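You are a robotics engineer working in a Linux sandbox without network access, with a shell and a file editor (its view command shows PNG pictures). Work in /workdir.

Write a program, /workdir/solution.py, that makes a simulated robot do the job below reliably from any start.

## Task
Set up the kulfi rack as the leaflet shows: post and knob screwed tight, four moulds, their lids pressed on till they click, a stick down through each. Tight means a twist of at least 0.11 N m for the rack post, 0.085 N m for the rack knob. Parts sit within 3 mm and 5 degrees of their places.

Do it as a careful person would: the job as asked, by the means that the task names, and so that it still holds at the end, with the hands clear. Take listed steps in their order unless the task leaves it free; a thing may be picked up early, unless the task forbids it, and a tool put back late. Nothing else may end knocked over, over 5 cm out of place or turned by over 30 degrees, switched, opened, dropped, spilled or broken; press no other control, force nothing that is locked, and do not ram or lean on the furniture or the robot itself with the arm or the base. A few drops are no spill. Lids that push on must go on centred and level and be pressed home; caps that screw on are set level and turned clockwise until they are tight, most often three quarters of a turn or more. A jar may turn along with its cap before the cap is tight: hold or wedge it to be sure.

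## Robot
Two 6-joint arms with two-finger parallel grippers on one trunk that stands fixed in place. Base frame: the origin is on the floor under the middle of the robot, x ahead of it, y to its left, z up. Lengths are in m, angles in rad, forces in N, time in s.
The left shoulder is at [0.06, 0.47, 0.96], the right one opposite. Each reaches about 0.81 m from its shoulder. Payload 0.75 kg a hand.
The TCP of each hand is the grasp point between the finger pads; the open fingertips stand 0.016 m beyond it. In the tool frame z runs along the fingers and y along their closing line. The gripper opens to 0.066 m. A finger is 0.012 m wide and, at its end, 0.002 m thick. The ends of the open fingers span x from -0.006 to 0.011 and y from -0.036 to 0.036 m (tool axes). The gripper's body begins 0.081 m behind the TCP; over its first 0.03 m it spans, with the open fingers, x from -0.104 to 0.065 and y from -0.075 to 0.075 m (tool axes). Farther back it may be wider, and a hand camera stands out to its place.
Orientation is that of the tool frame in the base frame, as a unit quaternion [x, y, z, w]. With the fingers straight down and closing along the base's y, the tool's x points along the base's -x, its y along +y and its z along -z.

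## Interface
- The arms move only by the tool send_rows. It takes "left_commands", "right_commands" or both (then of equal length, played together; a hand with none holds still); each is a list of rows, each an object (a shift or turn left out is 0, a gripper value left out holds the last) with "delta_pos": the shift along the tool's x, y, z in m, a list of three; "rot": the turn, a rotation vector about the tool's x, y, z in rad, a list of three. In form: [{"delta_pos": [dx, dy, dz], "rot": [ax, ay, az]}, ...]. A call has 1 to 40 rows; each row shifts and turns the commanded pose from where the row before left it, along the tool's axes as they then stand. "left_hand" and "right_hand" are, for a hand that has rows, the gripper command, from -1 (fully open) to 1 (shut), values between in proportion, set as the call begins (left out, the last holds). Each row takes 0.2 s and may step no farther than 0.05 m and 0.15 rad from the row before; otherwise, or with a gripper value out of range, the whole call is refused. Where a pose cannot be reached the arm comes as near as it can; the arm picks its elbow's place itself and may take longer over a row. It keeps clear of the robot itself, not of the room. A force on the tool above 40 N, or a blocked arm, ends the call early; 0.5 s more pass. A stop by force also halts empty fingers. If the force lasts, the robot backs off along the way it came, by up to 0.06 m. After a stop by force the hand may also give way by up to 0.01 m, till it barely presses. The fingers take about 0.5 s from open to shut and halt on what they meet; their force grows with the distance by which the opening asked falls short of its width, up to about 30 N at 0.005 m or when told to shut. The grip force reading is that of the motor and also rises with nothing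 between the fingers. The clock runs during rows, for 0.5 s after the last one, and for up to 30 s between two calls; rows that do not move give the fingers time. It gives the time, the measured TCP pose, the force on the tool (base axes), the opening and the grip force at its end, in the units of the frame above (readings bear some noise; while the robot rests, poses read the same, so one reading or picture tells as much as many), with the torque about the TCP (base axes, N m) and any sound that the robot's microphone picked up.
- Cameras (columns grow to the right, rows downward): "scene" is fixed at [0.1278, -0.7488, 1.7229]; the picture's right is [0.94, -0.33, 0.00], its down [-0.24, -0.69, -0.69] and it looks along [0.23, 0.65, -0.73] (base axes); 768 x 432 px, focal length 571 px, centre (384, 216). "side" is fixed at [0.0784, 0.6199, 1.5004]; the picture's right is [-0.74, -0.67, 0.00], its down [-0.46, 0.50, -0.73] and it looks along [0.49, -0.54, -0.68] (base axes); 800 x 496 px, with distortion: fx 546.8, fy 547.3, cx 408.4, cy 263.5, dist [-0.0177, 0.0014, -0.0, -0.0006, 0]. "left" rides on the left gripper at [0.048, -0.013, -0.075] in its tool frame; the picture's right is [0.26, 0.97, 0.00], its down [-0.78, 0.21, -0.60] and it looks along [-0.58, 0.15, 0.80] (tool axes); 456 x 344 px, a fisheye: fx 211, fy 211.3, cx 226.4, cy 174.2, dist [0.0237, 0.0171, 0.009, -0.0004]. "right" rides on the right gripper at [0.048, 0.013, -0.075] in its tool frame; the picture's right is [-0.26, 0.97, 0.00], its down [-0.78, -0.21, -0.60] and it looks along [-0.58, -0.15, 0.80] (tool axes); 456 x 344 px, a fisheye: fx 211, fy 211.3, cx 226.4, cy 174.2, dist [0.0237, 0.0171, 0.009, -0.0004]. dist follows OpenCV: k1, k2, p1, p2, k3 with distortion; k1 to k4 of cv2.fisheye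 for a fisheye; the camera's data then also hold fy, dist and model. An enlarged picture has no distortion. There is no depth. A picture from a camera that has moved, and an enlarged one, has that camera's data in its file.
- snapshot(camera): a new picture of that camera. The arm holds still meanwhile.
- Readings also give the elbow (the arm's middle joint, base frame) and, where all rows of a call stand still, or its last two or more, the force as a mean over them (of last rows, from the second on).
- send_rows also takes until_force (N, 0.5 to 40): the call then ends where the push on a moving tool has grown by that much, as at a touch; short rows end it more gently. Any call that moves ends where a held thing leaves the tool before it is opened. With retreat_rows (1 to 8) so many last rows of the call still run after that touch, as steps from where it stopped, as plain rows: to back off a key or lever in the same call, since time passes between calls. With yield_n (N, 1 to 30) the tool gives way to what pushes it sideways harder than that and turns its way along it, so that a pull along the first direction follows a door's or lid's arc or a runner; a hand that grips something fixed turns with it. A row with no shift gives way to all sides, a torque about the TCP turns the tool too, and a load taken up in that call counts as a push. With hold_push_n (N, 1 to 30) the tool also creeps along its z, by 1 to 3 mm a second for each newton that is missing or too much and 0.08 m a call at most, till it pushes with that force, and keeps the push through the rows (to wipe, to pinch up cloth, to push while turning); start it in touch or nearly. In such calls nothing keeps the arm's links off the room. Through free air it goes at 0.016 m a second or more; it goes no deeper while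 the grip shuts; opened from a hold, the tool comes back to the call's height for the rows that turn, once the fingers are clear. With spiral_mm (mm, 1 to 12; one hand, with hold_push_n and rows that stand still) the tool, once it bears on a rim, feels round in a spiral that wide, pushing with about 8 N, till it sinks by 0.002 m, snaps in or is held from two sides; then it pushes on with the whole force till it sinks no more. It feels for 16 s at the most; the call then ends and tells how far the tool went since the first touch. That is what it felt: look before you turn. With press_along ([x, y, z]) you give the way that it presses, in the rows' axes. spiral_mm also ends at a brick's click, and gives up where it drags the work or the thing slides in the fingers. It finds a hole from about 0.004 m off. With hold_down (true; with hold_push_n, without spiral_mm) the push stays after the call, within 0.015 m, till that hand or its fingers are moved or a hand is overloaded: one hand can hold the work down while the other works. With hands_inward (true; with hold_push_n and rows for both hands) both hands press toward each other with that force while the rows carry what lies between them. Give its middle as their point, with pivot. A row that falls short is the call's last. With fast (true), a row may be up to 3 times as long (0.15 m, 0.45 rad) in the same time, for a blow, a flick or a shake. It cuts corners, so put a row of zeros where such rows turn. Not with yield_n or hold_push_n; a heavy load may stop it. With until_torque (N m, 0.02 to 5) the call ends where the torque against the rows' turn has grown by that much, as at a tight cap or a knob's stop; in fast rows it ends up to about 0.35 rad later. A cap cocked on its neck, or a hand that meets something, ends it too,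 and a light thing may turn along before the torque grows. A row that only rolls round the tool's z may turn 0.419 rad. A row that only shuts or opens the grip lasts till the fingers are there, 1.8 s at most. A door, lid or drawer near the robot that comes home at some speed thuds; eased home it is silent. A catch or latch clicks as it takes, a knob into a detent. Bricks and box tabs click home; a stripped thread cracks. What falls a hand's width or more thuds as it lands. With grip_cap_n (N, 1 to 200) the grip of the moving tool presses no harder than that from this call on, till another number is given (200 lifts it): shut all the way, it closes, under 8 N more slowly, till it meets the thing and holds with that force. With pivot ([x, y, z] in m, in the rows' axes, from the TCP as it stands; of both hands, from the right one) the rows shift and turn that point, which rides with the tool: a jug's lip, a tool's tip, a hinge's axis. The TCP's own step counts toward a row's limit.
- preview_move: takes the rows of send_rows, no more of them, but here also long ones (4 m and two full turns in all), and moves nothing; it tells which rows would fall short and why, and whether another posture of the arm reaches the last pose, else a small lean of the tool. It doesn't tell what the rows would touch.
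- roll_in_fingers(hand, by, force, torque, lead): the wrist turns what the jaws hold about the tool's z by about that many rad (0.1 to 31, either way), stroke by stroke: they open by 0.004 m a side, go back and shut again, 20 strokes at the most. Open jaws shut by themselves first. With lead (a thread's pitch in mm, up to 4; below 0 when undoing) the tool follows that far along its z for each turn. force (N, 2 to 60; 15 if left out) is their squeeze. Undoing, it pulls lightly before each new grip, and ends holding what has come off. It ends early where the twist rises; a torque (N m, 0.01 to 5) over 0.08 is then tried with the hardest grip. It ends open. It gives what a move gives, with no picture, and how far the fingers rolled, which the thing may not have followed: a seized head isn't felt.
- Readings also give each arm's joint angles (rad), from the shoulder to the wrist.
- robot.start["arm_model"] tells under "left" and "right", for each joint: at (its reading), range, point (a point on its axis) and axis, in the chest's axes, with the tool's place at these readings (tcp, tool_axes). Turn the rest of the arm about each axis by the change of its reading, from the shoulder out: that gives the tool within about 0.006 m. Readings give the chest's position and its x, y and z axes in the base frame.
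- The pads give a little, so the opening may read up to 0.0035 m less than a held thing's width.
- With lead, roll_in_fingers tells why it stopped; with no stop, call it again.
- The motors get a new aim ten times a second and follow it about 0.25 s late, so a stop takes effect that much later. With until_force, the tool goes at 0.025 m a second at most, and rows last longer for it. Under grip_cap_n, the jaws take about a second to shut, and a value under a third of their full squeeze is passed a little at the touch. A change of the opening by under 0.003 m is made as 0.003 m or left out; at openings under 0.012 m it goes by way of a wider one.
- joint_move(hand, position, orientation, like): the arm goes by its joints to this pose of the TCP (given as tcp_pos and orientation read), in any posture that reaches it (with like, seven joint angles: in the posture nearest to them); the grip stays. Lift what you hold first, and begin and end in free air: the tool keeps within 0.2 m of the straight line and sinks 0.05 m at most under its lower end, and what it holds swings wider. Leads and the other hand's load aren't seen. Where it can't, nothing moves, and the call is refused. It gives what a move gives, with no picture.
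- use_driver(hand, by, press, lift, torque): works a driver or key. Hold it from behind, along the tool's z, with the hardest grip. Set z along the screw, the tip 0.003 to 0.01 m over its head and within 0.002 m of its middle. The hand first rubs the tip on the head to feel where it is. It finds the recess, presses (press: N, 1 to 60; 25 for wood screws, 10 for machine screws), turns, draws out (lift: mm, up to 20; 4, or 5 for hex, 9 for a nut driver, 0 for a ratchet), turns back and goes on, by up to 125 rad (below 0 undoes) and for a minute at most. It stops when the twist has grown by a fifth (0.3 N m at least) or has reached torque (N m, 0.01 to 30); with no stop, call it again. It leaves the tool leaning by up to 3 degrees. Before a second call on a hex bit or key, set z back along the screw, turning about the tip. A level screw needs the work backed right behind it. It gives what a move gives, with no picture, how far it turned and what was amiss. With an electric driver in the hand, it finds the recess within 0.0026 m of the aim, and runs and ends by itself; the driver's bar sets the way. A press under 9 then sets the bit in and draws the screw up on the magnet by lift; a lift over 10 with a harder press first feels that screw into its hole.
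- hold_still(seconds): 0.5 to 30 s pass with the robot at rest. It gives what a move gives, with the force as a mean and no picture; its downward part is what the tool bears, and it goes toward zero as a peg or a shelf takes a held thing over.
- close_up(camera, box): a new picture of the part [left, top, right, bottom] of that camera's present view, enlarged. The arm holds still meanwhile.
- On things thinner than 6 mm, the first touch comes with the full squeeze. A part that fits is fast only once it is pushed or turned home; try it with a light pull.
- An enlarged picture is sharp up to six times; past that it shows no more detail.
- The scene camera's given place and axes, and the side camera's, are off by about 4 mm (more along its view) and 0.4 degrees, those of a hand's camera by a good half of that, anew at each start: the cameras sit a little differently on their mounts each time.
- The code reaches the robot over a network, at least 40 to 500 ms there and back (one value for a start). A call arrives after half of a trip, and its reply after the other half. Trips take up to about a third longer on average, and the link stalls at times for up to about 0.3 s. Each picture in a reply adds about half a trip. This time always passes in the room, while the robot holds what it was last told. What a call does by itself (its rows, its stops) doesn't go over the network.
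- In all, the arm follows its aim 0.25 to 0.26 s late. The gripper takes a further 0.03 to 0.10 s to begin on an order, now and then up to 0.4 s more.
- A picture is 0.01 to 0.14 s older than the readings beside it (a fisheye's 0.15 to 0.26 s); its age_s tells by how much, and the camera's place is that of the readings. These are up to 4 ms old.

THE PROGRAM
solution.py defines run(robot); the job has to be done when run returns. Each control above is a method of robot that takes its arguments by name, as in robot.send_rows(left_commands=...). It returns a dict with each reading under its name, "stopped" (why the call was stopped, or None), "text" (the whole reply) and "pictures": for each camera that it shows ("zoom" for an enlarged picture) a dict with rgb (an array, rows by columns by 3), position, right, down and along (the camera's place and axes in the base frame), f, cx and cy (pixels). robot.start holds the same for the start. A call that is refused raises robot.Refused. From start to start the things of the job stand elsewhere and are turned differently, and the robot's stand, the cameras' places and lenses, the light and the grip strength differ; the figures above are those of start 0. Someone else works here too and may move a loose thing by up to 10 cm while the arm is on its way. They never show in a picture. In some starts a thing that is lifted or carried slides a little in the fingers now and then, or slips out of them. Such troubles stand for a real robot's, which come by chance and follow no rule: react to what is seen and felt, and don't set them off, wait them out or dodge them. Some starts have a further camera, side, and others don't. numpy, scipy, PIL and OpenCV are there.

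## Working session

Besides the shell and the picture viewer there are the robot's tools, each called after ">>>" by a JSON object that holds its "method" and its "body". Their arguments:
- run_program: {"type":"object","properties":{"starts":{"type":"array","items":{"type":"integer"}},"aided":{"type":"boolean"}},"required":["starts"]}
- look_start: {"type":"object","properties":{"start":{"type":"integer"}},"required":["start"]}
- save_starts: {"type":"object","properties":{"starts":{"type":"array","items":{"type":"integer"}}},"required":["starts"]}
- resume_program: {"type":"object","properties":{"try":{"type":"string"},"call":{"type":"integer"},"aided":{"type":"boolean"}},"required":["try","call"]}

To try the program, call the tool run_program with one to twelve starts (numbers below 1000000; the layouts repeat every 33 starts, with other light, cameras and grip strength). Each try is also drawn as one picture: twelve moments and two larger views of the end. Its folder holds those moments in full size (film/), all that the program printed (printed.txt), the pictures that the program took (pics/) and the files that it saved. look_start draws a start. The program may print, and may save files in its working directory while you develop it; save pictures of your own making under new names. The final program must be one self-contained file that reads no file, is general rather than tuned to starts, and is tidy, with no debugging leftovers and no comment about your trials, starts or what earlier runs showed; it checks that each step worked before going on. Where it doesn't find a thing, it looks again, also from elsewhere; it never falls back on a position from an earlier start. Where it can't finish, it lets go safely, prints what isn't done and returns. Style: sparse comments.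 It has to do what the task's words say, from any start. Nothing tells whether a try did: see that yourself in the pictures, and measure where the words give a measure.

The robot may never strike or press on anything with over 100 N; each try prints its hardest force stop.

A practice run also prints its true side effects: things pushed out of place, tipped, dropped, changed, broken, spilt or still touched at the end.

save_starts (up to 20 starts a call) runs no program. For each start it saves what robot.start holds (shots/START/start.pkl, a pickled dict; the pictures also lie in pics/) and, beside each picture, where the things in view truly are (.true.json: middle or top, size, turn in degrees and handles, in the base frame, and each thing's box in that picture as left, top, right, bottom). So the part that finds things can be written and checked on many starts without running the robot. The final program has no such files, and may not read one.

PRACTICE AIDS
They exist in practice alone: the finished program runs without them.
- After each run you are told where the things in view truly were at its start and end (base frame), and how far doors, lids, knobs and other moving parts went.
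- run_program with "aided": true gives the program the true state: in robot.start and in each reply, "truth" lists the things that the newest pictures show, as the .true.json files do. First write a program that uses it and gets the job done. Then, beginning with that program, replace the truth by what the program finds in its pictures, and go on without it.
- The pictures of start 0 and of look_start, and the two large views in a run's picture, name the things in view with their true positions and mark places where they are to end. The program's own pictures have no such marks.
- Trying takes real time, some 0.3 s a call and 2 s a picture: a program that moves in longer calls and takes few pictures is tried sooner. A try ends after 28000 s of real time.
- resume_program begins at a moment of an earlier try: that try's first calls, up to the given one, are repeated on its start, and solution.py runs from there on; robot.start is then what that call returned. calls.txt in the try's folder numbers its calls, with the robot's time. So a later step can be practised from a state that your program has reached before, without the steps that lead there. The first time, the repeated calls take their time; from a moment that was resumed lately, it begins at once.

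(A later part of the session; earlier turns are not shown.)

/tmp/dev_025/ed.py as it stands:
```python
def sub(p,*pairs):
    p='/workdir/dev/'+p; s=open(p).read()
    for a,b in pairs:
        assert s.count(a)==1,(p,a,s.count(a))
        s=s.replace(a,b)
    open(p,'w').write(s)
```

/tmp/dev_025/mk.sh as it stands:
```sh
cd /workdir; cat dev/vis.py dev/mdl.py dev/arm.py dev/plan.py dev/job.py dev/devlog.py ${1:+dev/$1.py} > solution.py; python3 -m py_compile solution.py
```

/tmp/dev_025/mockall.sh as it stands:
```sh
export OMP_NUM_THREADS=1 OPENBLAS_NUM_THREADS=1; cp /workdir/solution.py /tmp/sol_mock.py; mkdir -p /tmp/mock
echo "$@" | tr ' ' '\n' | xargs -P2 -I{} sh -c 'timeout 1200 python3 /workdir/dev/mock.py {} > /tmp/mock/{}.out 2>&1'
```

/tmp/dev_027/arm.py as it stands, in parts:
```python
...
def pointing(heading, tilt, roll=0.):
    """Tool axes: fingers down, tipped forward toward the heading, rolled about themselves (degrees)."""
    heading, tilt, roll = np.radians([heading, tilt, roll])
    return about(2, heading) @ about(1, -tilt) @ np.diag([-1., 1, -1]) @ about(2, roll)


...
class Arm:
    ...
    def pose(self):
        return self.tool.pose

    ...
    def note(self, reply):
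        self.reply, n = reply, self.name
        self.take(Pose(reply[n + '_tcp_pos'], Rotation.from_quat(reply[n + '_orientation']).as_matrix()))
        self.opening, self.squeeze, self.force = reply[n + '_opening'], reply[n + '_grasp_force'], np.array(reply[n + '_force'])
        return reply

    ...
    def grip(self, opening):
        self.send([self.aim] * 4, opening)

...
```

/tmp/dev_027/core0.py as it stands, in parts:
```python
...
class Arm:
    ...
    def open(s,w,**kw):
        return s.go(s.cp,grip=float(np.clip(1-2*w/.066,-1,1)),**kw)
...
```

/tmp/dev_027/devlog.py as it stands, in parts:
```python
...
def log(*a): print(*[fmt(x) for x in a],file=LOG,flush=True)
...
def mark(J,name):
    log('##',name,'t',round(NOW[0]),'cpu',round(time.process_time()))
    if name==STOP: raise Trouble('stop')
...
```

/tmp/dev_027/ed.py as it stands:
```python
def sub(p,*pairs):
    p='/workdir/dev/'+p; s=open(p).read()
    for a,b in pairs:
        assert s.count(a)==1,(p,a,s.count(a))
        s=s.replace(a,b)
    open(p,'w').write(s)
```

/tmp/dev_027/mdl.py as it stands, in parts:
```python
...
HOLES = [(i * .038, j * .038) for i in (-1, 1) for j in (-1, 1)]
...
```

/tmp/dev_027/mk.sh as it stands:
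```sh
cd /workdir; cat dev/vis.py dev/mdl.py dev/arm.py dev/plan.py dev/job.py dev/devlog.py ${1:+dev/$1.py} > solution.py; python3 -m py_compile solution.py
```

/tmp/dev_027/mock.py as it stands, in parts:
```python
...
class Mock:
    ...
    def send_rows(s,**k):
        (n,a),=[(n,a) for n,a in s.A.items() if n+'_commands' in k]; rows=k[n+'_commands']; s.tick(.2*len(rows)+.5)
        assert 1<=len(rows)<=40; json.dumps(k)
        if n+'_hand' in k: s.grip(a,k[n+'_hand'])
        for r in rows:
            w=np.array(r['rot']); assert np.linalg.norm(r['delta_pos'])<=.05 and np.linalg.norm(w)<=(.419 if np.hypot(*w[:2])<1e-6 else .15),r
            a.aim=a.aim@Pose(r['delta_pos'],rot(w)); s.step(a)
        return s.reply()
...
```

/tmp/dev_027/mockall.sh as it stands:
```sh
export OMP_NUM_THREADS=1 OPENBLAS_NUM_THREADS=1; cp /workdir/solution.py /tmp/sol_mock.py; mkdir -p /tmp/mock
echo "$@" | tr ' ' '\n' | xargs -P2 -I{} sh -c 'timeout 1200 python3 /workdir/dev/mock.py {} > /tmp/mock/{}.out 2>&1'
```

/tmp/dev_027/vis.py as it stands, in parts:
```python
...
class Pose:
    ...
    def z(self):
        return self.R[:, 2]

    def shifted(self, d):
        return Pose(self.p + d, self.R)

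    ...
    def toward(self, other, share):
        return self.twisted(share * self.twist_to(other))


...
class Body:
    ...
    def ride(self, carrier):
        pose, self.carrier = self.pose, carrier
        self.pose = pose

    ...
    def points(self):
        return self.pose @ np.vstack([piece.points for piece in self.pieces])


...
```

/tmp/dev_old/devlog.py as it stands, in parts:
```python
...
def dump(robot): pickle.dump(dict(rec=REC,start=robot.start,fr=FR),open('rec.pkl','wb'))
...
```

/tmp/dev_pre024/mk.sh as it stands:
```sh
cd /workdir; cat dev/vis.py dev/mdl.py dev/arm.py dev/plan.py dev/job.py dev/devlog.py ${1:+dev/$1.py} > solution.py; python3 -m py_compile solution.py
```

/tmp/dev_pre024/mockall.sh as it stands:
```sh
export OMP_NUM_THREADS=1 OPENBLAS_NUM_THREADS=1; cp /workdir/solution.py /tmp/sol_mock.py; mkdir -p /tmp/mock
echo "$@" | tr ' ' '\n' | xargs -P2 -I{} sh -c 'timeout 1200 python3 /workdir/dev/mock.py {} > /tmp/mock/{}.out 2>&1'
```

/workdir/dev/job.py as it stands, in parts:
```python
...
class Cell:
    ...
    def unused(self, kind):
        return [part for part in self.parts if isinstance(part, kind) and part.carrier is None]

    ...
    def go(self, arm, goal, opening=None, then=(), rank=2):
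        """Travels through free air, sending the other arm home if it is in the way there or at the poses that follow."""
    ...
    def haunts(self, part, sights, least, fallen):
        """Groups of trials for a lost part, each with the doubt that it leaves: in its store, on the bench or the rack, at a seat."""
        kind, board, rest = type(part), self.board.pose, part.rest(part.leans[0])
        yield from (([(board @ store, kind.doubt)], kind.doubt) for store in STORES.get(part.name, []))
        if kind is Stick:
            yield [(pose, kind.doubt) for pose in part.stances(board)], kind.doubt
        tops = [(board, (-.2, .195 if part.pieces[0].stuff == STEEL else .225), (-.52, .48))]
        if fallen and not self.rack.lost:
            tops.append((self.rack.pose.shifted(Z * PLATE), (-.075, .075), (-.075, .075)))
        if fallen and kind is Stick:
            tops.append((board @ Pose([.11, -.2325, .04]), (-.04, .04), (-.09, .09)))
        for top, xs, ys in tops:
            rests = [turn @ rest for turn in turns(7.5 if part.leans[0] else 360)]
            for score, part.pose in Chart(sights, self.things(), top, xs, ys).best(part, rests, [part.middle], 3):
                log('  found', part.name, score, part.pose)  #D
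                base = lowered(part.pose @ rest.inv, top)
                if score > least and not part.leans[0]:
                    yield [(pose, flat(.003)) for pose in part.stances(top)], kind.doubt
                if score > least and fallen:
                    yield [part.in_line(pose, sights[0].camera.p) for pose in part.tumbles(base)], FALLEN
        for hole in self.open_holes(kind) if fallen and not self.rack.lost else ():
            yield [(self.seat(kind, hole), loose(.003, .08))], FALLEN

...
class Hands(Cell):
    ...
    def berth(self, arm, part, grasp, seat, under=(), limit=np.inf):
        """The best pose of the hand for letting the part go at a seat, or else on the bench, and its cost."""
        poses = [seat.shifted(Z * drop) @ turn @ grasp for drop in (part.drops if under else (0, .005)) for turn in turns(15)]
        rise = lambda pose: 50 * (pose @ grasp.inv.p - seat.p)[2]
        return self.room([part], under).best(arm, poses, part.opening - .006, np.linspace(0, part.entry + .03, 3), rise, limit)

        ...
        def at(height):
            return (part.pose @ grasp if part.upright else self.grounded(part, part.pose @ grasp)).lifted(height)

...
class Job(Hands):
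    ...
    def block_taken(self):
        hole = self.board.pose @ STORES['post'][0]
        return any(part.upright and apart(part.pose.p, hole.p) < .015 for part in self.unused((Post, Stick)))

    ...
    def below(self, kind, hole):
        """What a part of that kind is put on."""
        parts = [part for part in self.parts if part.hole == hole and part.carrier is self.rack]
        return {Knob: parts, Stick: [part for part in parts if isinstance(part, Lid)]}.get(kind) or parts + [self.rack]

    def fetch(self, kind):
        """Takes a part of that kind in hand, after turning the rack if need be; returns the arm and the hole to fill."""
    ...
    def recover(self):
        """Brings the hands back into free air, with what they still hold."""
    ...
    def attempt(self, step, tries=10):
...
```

View /tmp/a.png

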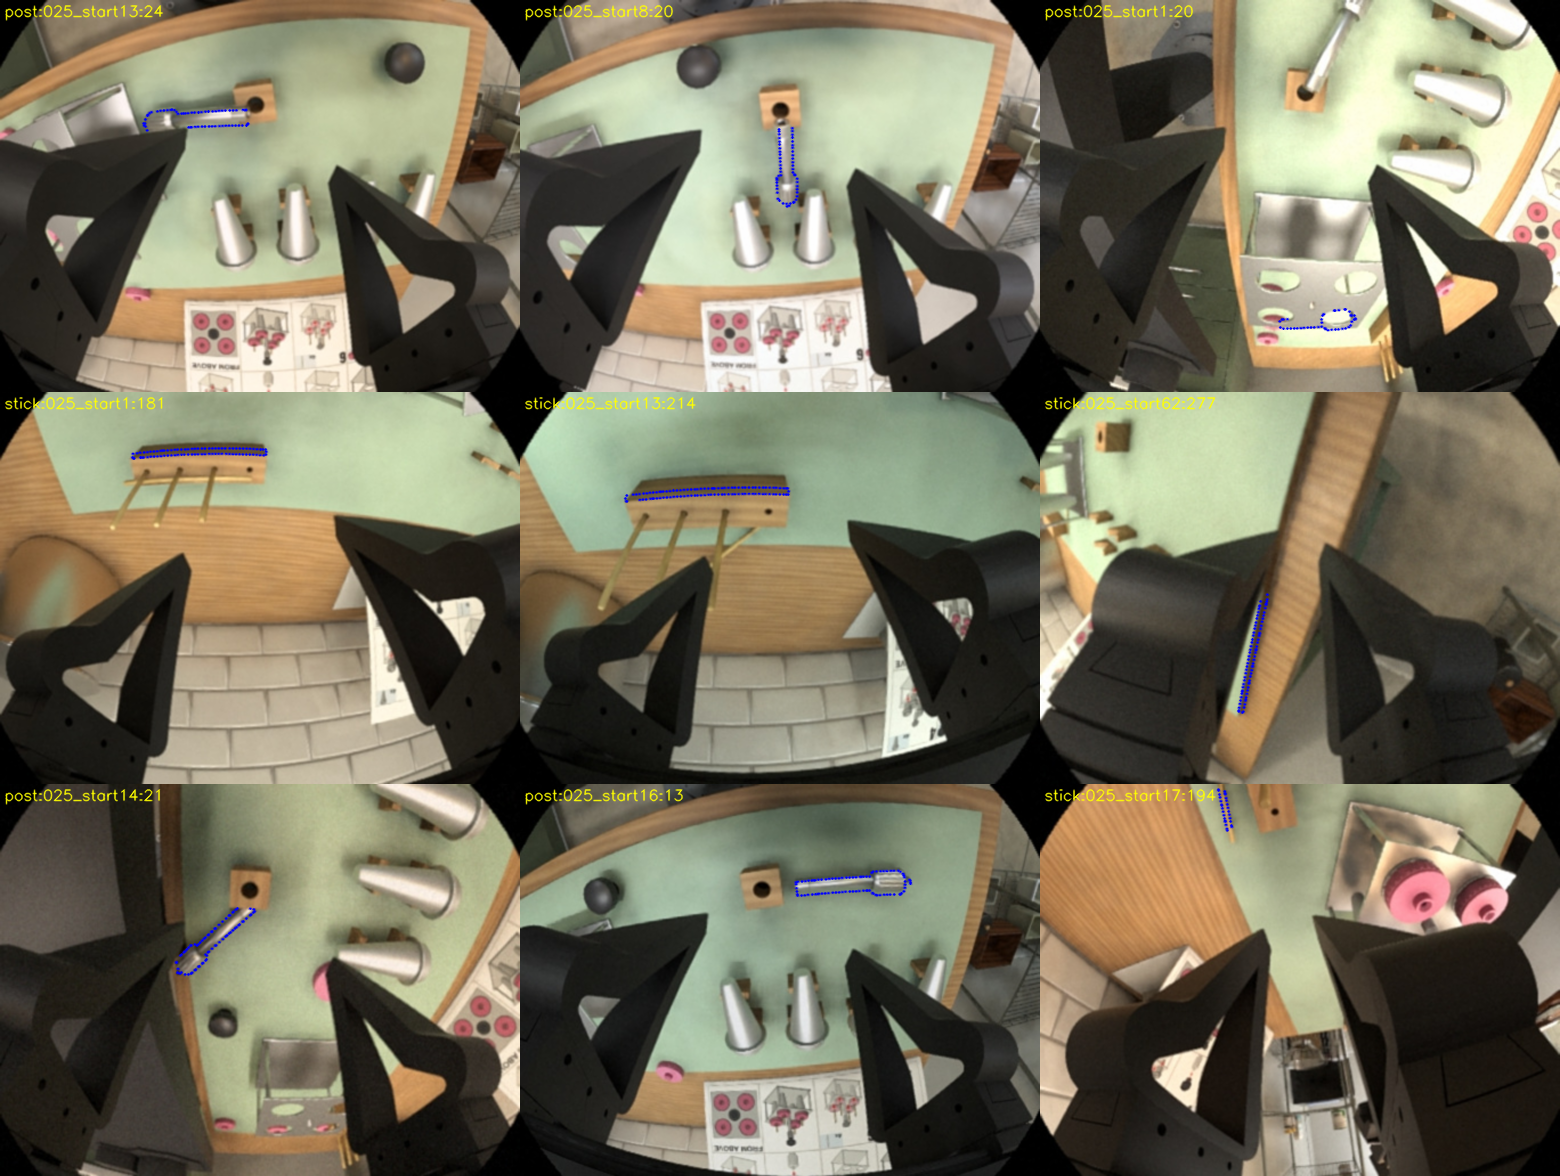

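```bash
cd /workdir; cat > /tmp/e.py <<'EOF'
exec(open('/workdir/dev/ed.py').read())
sub('job.py',("""        if fallen and kind is Stick:
            tops.append((board @ Pose([.11, -.2325, .04]), (-.04, .04), (-.09, .09)))
""",""))
EOF
python3 /tmp/e.py; cat > dev/gym.py <<'EOF'
RNG=np.random.default_rng(); PLAN=[Stick,Lid,Stick,Post,Stick,Lid,Post,Stick,Lid]
NAME=dict(post='rack post',knob='rack knob',mould='kulfi mould',lid='mould lid',stick='bamboo stick'); MID=dict(post=.054,knob=.015,mould=-.0342,lid=.011,stick=.0675)
class Gym(Job):
    target=None
    def open_holes(s,kind): return [(0,0)] if kind is Post else HOLES if kind is not Knob else []
    def seat(s,kind,hole): return Job.seat(s,kind,hole)
    def spin(s,d): pass
    def uncover(s,p): pass
    def choices(s,parts): return Job.choices(s,[s.target] if s.target in parts else parts)
    def locate(s,body,sights,least=.4,arm=None):
        n=len(REC); Job.locate(s,body,sights,least,arm)
        if arm and body is not s.rack:
            T={(tuple(t['centre']),t.get('tilt',0)) for r in REC[n-1:] for t in r['truth'] or [] if t['name']==NAME[body.name]}
            known=[q.pose@(Z*MID[q.name]) for q in s.parts if q.name==body.name and not q.lost and q is not body]
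            T=[t for t in T if all(np.linalg.norm(np.array(t[0])-k)>.012 for k in known)]
            c=body.pose@(Z*MID[body.name])
            log('## LOC',body.name,'pic',n-1,len(REC)-1,'true',T[:1],'LOST' if body.lost else f'err {((c-T[0][0])*1000).round() if T else c.round(3)} lean {np.degrees(np.arccos(body.pose.z[2])):.0f}')
    def take(s,kind):
        s.got=s.fetch(kind)
    def drop(s,arm,hole):
        p=arm.part; seat=s.seat(type(p),hole); at=s.berth(arm,p,p.local.inv,seat,s.below(type(p),hole))[0]; u=RNG.uniform(-.15,.8)
        if u>0 and at:
            g=arm.pose.toward(at.shifted(Z*(p.entry+.035)),u); g=g.shifted(Z*max(0,.80-p.at(g@p.local).points[:,2].min()))
            try: s.go(arm,g)
            except Trouble: pass
        if not arm.part: return
        log('## HOOK drop',p.name,p.pose)
        arm.note(s.robot.send_rows(**{arm.name+'_commands':[{}]*2,arm.name+'_hand':1-2*min(arm.opening+.008,.066)/.066}))
        arm.grip(0)
    def run(s):
        s.recover(); s.attempt(s.survey); s.attempt(s.bring_rack); res=[]
        for kind in PLAN:
            if NOW[0]>900: break
            if not s.unused(kind): continue
            s.target=None
            if not s.attempt(partial(s.take,kind),3): res.append(kind.__name__+'?'); s.attempt(s.recover,1); continue
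            s.target=s.got[0].part; s.attempt(partial(s.drop,*s.got),1); s.attempt(s.recover,1); t=NOW[0]
            ok=s.attempt(partial(s.take,kind),6); log('## GYM',kind.__name__,ok,round(NOW[0]-t)); res.append(kind.__name__+'-+'[ok])
            s.attempt(s.recover,1)
            if ok and kind is Stick or ok and kind is Post and s.block_taken():
                arm=s.got[0]; p=arm.part; arm.part=None; p.ride(None); s.parts.remove(p) if p is not s.parts[0] else None
                s.attempt(partial(s.go,arm,Pose([.1,np.sign(arm.shoulder[1])*.8,1.0],pointing(np.sign(arm.shoulder[1])*80,10))),1); s.attempt(partial(arm.grip,.04),1)
            elif ok or s.left.part or s.right.part: s.attempt(partial(s.put_aside,[],s.spot),2); s.attempt(s.recover,1)
            if not ok and s.target in s.parts:
                s.fixed+=[s.target.at(s.target.pose)]*(not s.target.lost); s.parts.remove(s.target)
                for a in s.arms: a.part=None
        print(*res)
Job_=Job
def run(robot):
    try: Gym(robot).run()
    except Exception: log(traceback.format_exc()); print('CRASH',traceback.format_exc()[-150:])
    finally:
        mark(None,'end'); pickle.dump(dict(rec=REC,start=robot.start,fr=FR),open('rec.pkl','wb'))
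EOF
grep -n "self.parts\[" dev/job.py
```

```text
900:        angle, knob, hand = np.radians(degrees), self.parts[1], self.right
1071:        post, knob = self.parts[:2]
```

```bash
cd /workdir; python3 - <<'EOF'
s=open('dev/gym.py').read()
a=s.index("    def run(s):"); b=s.index("Job_=Job")
s=s[:a]+'''    def run(s):
        s.recover(); s.attempt(s.survey); s.attempt(s.bring_rack); res=[]
        for kind,n in PLAN:
            s.target=None
            if NOW[0]>1000: break
            if not s.attempt(partial(s.take,kind),3): res.append(kind.__name__+'?'); s.attempt(s.recover,1); continue
            s.target=s.got[0].part
            for _ in range(n):
                s.attempt(partial(s.drop,*s.got),1); s.attempt(s.recover,1); t=NOW[0]
                ok=s.attempt(partial(s.take,kind),6); log('## GYM',kind.__name__,ok,round(NOW[0]-t)); res.append(kind.__name__+'-+'[ok])
                s.attempt(s.recover,1)
                if not ok: break
            if s.left.part or s.right.part: s.attempt(partial(s.put_aside,[],s.spot),2); s.attempt(s.recover,1)
            if not s.attempt(s.set_right,2) or not ok:
                s.attempt(s.recover,1)
                for p in [p for p in s.parts if p.lost or p is s.target]: s.fixed+=[p.at(p.pose)]*(not p.lost); s.parts.remove(p)
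                for a in s.arms: a.part=None
        print(*res)
'''+s[b:].replace('Job_=Job\n','')
s=s.replace("PLAN=[Stick,Lid,Stick,Post,Stick,Lid,Post,Stick,Lid]","PLAN=[(Stick,3),(Lid,3),(Post,2),(Stick,2),(Lid,2)]")
open('dev/gym.py','w').write(s)
EOF
sh dev/mk.sh gym; timeout 100 sh dev/mockall.sh 3; tail -3 /tmp/mock/3.out; grep -E 'TROUBLE|^## |Trace' /tmp/mock/3/log.txt | cut -c1-140 | head -30
```

```text
KeyError: 'rot'

MOCK 3 placed 0 t 95 cpu 10 pics 19 hits 0
## clear lid <[324.3 -66.1 742.0] z[-0.0 -0.0 1.0]> right <[283.0 -228.1 742.0] z[0.0 0.0 1.0]> 0.334
## HOOK drop stick <[532.7 -267.5 802.9] z[-0.0 -0.004 1.0]>
Traceback (most recent call last):
## end t 93 cpu 16
```

>>> {"method": "run_program", "body": {"starts": [1,13,16,62], "aided": true}}

```text
start 1: the program ran to its end; ended at 1127 s after 461 calls; force stops 0; side effects: none; picture: runs/028_start1/film.png
truly, at the start (base frame, m): kulfi mould middle [0.486, 0.03, 0.775], turned -90.0 degrees; bamboo stick middle [0.579, -0.3, 0.809], turned -90.0 degrees; kulfi mould middle [0.486, 0.105, 0.775], turned -90.0 degrees; bamboo stick middle [0.579, -0.335, 0.809], turned -90.0 degrees; kulfi mould middle [0.486, 0.18, 0.775], turned -90.0 degrees; bamboo stick middle [0.579, -0.37, 0.809], turned -90.0 degrees; kulfi mould middle [0.486, 0.255, 0.775], turned -90.0 degrees; bamboo stick middle [0.579, -0.405, 0.809], turned -90.0 degrees; rack post middle [0.354, 0.08, 0.796], turned -90.0 degrees; rack knob middle [0.586, 0.248, 0.757], turned 98.0 degrees; mould lid middle [0.324, -0.468, 0.753], turned -102.0 degrees; mould lid middle [0.338, -0.368, 0.753], turned -56.0 degrees; mould lid middle [0.674, -0.246, 0.747], turned 178.0 degrees; mould lid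 middle [0.376, -0.173, 0.753], turned 74.0 degrees; kulfi rack middle [0.519, -0.12, 0.794], turned -90.0 degrees; green parts board middle [0.469, -0.12, 0.756], turned -90.0 degrees
truly, at the end (base frame, m): kulfi mould middle [0.486, 0.03, 0.775], turned -90.0 degrees; bamboo stick middle [0.579, -0.3, 0.809], turned -90.0 degrees; kulfi mould middle [0.486, 0.105, 0.775], turned -90.0 degrees; bamboo stick middle [0.579, -0.335, 0.809], turned -90.0 degrees; kulfi mould middle [0.486, 0.18, 0.775], turned -90.0 degrees; bamboo stick middle [0.579, -0.37, 0.809], turned -90.0 degrees; kulfi mould middle [0.486, 0.255, 0.775], turned -90.0 degrees; bamboo stick middle [0.441, -0.105, 0.84], turned -162.0 degrees; rack post middle [0.354, 0.08, 0.796], turned -90.0 degrees; rack knob middle [0.586, 0.248, 0.757], turned 98.0 degrees; mould lid middle [0.324, -0.468, 0.753], turned -102.0 degrees; mould lid middle [0.338, -0.368, 0.753], turned -56.0 degrees; mould lid middle [0.674, -0.246, 0.747], turned 178.0 degrees; mould lid middle [0.391, -0.258, 0.753], turned 76.0 degrees; kulfi rack middle [0.385, -0.1, 0.794], turned -90.0 degrees; green parts board middle [0.469, -0.12, 0.756], turned -90.0 degrees
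Stick+ Stick+ Stick- Lid+ Lid+ Lid+

start 13: the program ran to its end; ended at 1284 s after 576 calls; force stops 0; side effects: none; picture: runs/028_start13/film.png
truly, at the start (base frame, m): kulfi mould middle [0.486, 0.03, 0.775], turned -90.0 degrees; bamboo stick middle [0.579, -0.3, 0.809], turned -90.0 degrees; kulfi mould middle [0.486, 0.105, 0.775], turned -90.0 degrees; bamboo stick middle [0.579, -0.335, 0.809], turned -90.0 degrees; kulfi mould middle [0.486, 0.18, 0.775], turned -90.0 degrees; bamboo stick middle [0.579, -0.37, 0.809], turned -90.0 degrees; kulfi mould middle [0.486, 0.255, 0.775], turned -90.0 degrees; bamboo stick middle [0.579, -0.405, 0.809], turned -90.0 degrees; rack post middle [0.354, 0.08, 0.796], turned -90.0 degrees; rack knob middle [0.328, 0.216, 0.757], turned 125.0 degrees; mould lid middle [0.37, -0.176, 0.753], turned -117.0 degrees; mould lid middle [0.488, -0.266, 0.753], turned 118.0 degrees; mould lid middle [0.665, -0.205, 0.748], turned 110.0 degrees; mould lid middle [0.402, -0.413, 0.753], turned -81.0 degrees; kulfi rack middle [0.519, -0.12, 0.794], turned -90.0 degrees; green parts board middle [0.469, -0.12, 0.756], turned -90.0 degrees
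truly, at the end (base frame, m): kulfi mould middle [0.486, 0.03, 0.775], turned -90.0 degrees; bamboo stick middle [0.579, -0.3, 0.809], turned -90.0 degrees; kulfi mould middle [0.486, 0.105, 0.775], turned -90.0 degrees; bamboo stick middle [0.579, -0.335, 0.809], turned -90.0 degrees; kulfi mould middle [0.486, 0.18, 0.775], turned -90.0 degrees; bamboo stick middle [0.449, -0.331, 0.744], turned 60.0 degrees; kulfi mould middle [0.486, 0.255, 0.775], turned -90.0 degrees; bamboo stick middle [0.428, -0.219, 0.744], turned -42.0 degrees; rack post middle [0.176, 0.034, 0.056], turned 16.0 degrees; rack knob middle [0.328, 0.216, 0.757], turned 125.0 degrees; mould lid middle [0.326, 0.15, 0.753], turned 89.0 degrees; mould lid middle [0.426, -0.268, 0.753], turned 117.0 degrees; mould lid middle [0.665, -0.205, 0.748], turned 110.0 degrees; mould lid middle [0.402, -0.413, 0.753], turned -81.0 degrees; kulfi rack middle [0.382, -0.114, 0.794], turned -91.0 degrees; green parts board middle [0.469, -0.12, 0.756], turned -90.0 degrees
Stick+ Stick+ Stick+ Lid+ Lid+ Lid+ Post- Stick+ Stick-

start 16: the program ran to its end; ended at 1033 s after 344 calls; force stops 0; side effects: ku lid3 is still touched; picture: runs/028_start16/film.png
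truly, at the start (base frame, m): kulfi mould middle [0.436, 0.08, 0.775], turned -90.0 degrees; bamboo stick middle [0.529, -0.25, 0.809], turned -90.0 degrees; kulfi mould middle [0.436, 0.155, 0.775], turned -90.0 degrees; bamboo stick middle [0.529, -0.285, 0.809], turned -90.0 degrees; kulfi mould middle [0.436, 0.23, 0.775], turned -90.0 degrees; bamboo stick middle [0.529, -0.32, 0.809], turned -90.0 degrees; kulfi mould middle [0.436, 0.305, 0.775], turned -90.0 degrees; bamboo stick middle [0.529, -0.355, 0.809], turned -90.0 degrees; rack post middle [0.304, 0.13, 0.796], turned -90.0 degrees; rack knob middle [0.275, -0.03, 0.757], turned 52.0 degrees; mould lid middle [0.583, -0.37, 0.753], turned 73.0 degrees; mould lid middle [0.585, -0.246, 0.753], turned 31.0 degrees; mould lid middle [0.586, -0.093, 0.753], turned -176.0 degrees; mould lid middle [0.48, -0.351, 0.753], turned 12.0 degrees; kulfi rack middle [0.469, -0.07, 0.794], turned -90.0 degrees; green parts board middle [0.419, -0.07, 0.756], turned -90.0 degrees
truly, at the end (base frame, m): kulfi mould middle [0.436, 0.08, 0.775], turned -90.0 degrees; bamboo stick middle [0.53, -0.249, 0.81], turned -90.0 degrees; kulfi mould middle [0.436, 0.155, 0.775], turned -90.0 degrees; bamboo stick middle [0.588, -0.277, 0.76], turned -108.0 degrees; kulfi mould middle [0.436, 0.23, 0.775], turned -90.0 degrees; bamboo stick middle [0.529, -0.32, 0.809], turned -90.0 degrees; kulfi mould middle [0.436, 0.305, 0.775], turned -90.0 degrees; bamboo stick middle [0.529, -0.355, 0.809], turned -90.0 degrees; rack post middle [0.304, 0.13, 0.796], turned -90.0 degrees; rack knob middle [0.275, -0.03, 0.757], turned 52.0 degrees; mould lid middle [0.583, -0.37, 0.753], turned 73.0 degrees; mould lid middle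 [0.585, -0.246, 0.753], turned 31.0 degrees; mould lid middle [0.586, -0.093, 0.753], turned -176.0 degrees; mould lid middle [0.432, -0.156, 0.911], turned 36.0 degrees; kulfi rack middle [0.375, -0.117, 0.794], turned -88.0 degrees; green parts board middle [0.419, -0.07, 0.756], turned -90.0 degrees
Stick- Lid+ Lid+ Lid+

start 62: the program ran to its end; ended at 665 s after 278 calls; force stops 0; side effects: none; picture: runs/028_start62/film.png
truly, at the start (base frame, m): kulfi mould middle [0.436, 0.08, 0.775], turned -90.0 degrees; bamboo stick middle [0.529, -0.25, 0.809], turned -90.0 degrees; kulfi mould middle [0.436, 0.155, 0.775], turned -90.0 degrees; bamboo stick middle [0.529, -0.285, 0.809], turned -90.0 degrees; kulfi mould middle [0.436, 0.23, 0.775], turned -90.0 degrees; bamboo stick middle [0.529, -0.32, 0.809], turned -90.0 degrees; kulfi mould middle [0.436, 0.305, 0.775], turned -90.0 degrees; bamboo stick middle [0.529, -0.355, 0.809], turned -90.0 degrees; rack post middle [0.304, 0.13, 0.796], turned -90.0 degrees; rack knob middle [0.563, 0.172, 0.757], turned 35.0 degrees; mould lid middle [0.447, -0.308, 0.753], turned 174.0 degrees; mould lid middle [0.26, -0.161, 0.753], turned 56.0 degrees; mould lid middle [0.525, -0.433, 0.753], turned -164.0 degrees; mould lid middle [0.33, -0.06, 0.753], turned 107.0 degrees; kulfi rack middle [0.469, -0.07, 0.794], turned -90.0 degrees; green parts board middle [0.419, -0.07, 0.756], turned -90.0 degrees
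truly, at the end (base frame, m): kulfi mould middle [0.436, 0.08, 0.775], turned -90.0 degrees; bamboo stick middle [0.529, -0.25, 0.809], turned -90.0 degrees; kulfi mould middle [0.436, 0.155, 0.775], turned -90.0 degrees; bamboo stick middle [0.492, -0.222, 0.744], turned 178.0 degrees; kulfi mould middle [0.436, 0.23, 0.775], turned -90.0 degrees; bamboo stick middle [0.41, -0.217, 0.744], turned -59.0 degrees; kulfi mould middle [0.436, 0.305, 0.775], turned -90.0 degrees; bamboo stick middle [0.529, -0.355, 0.809], turned -90.0 degrees; rack post middle [0.341, -0.361, 0.752], turned 153.0 degrees; rack knob middle [0.563, 0.172, 0.757], turned 35.0 degrees; mould lid middle [0.447, -0.308, 0.753], turned 174.0 degrees; mould lid middle [0.26, -0.161, 0.753], turned 56.0 degrees; mould lid middle [0.507, -0.192, 0.753], turned -166.0 degrees; mould lid middle [0.322, -0.239, 0.753], turned 154.0 degrees; kulfi rack middle [0.388, -0.107, 0.794], turned -91.0 degrees; green parts board middle [0.419, -0.07, 0.756], turned -90.0 degrees
CRASH ther in self.things() if other.name == body.name]
                               ^^^^^^^^^^^^
AttributeError: 'Body' object has no attribute 'height'
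```

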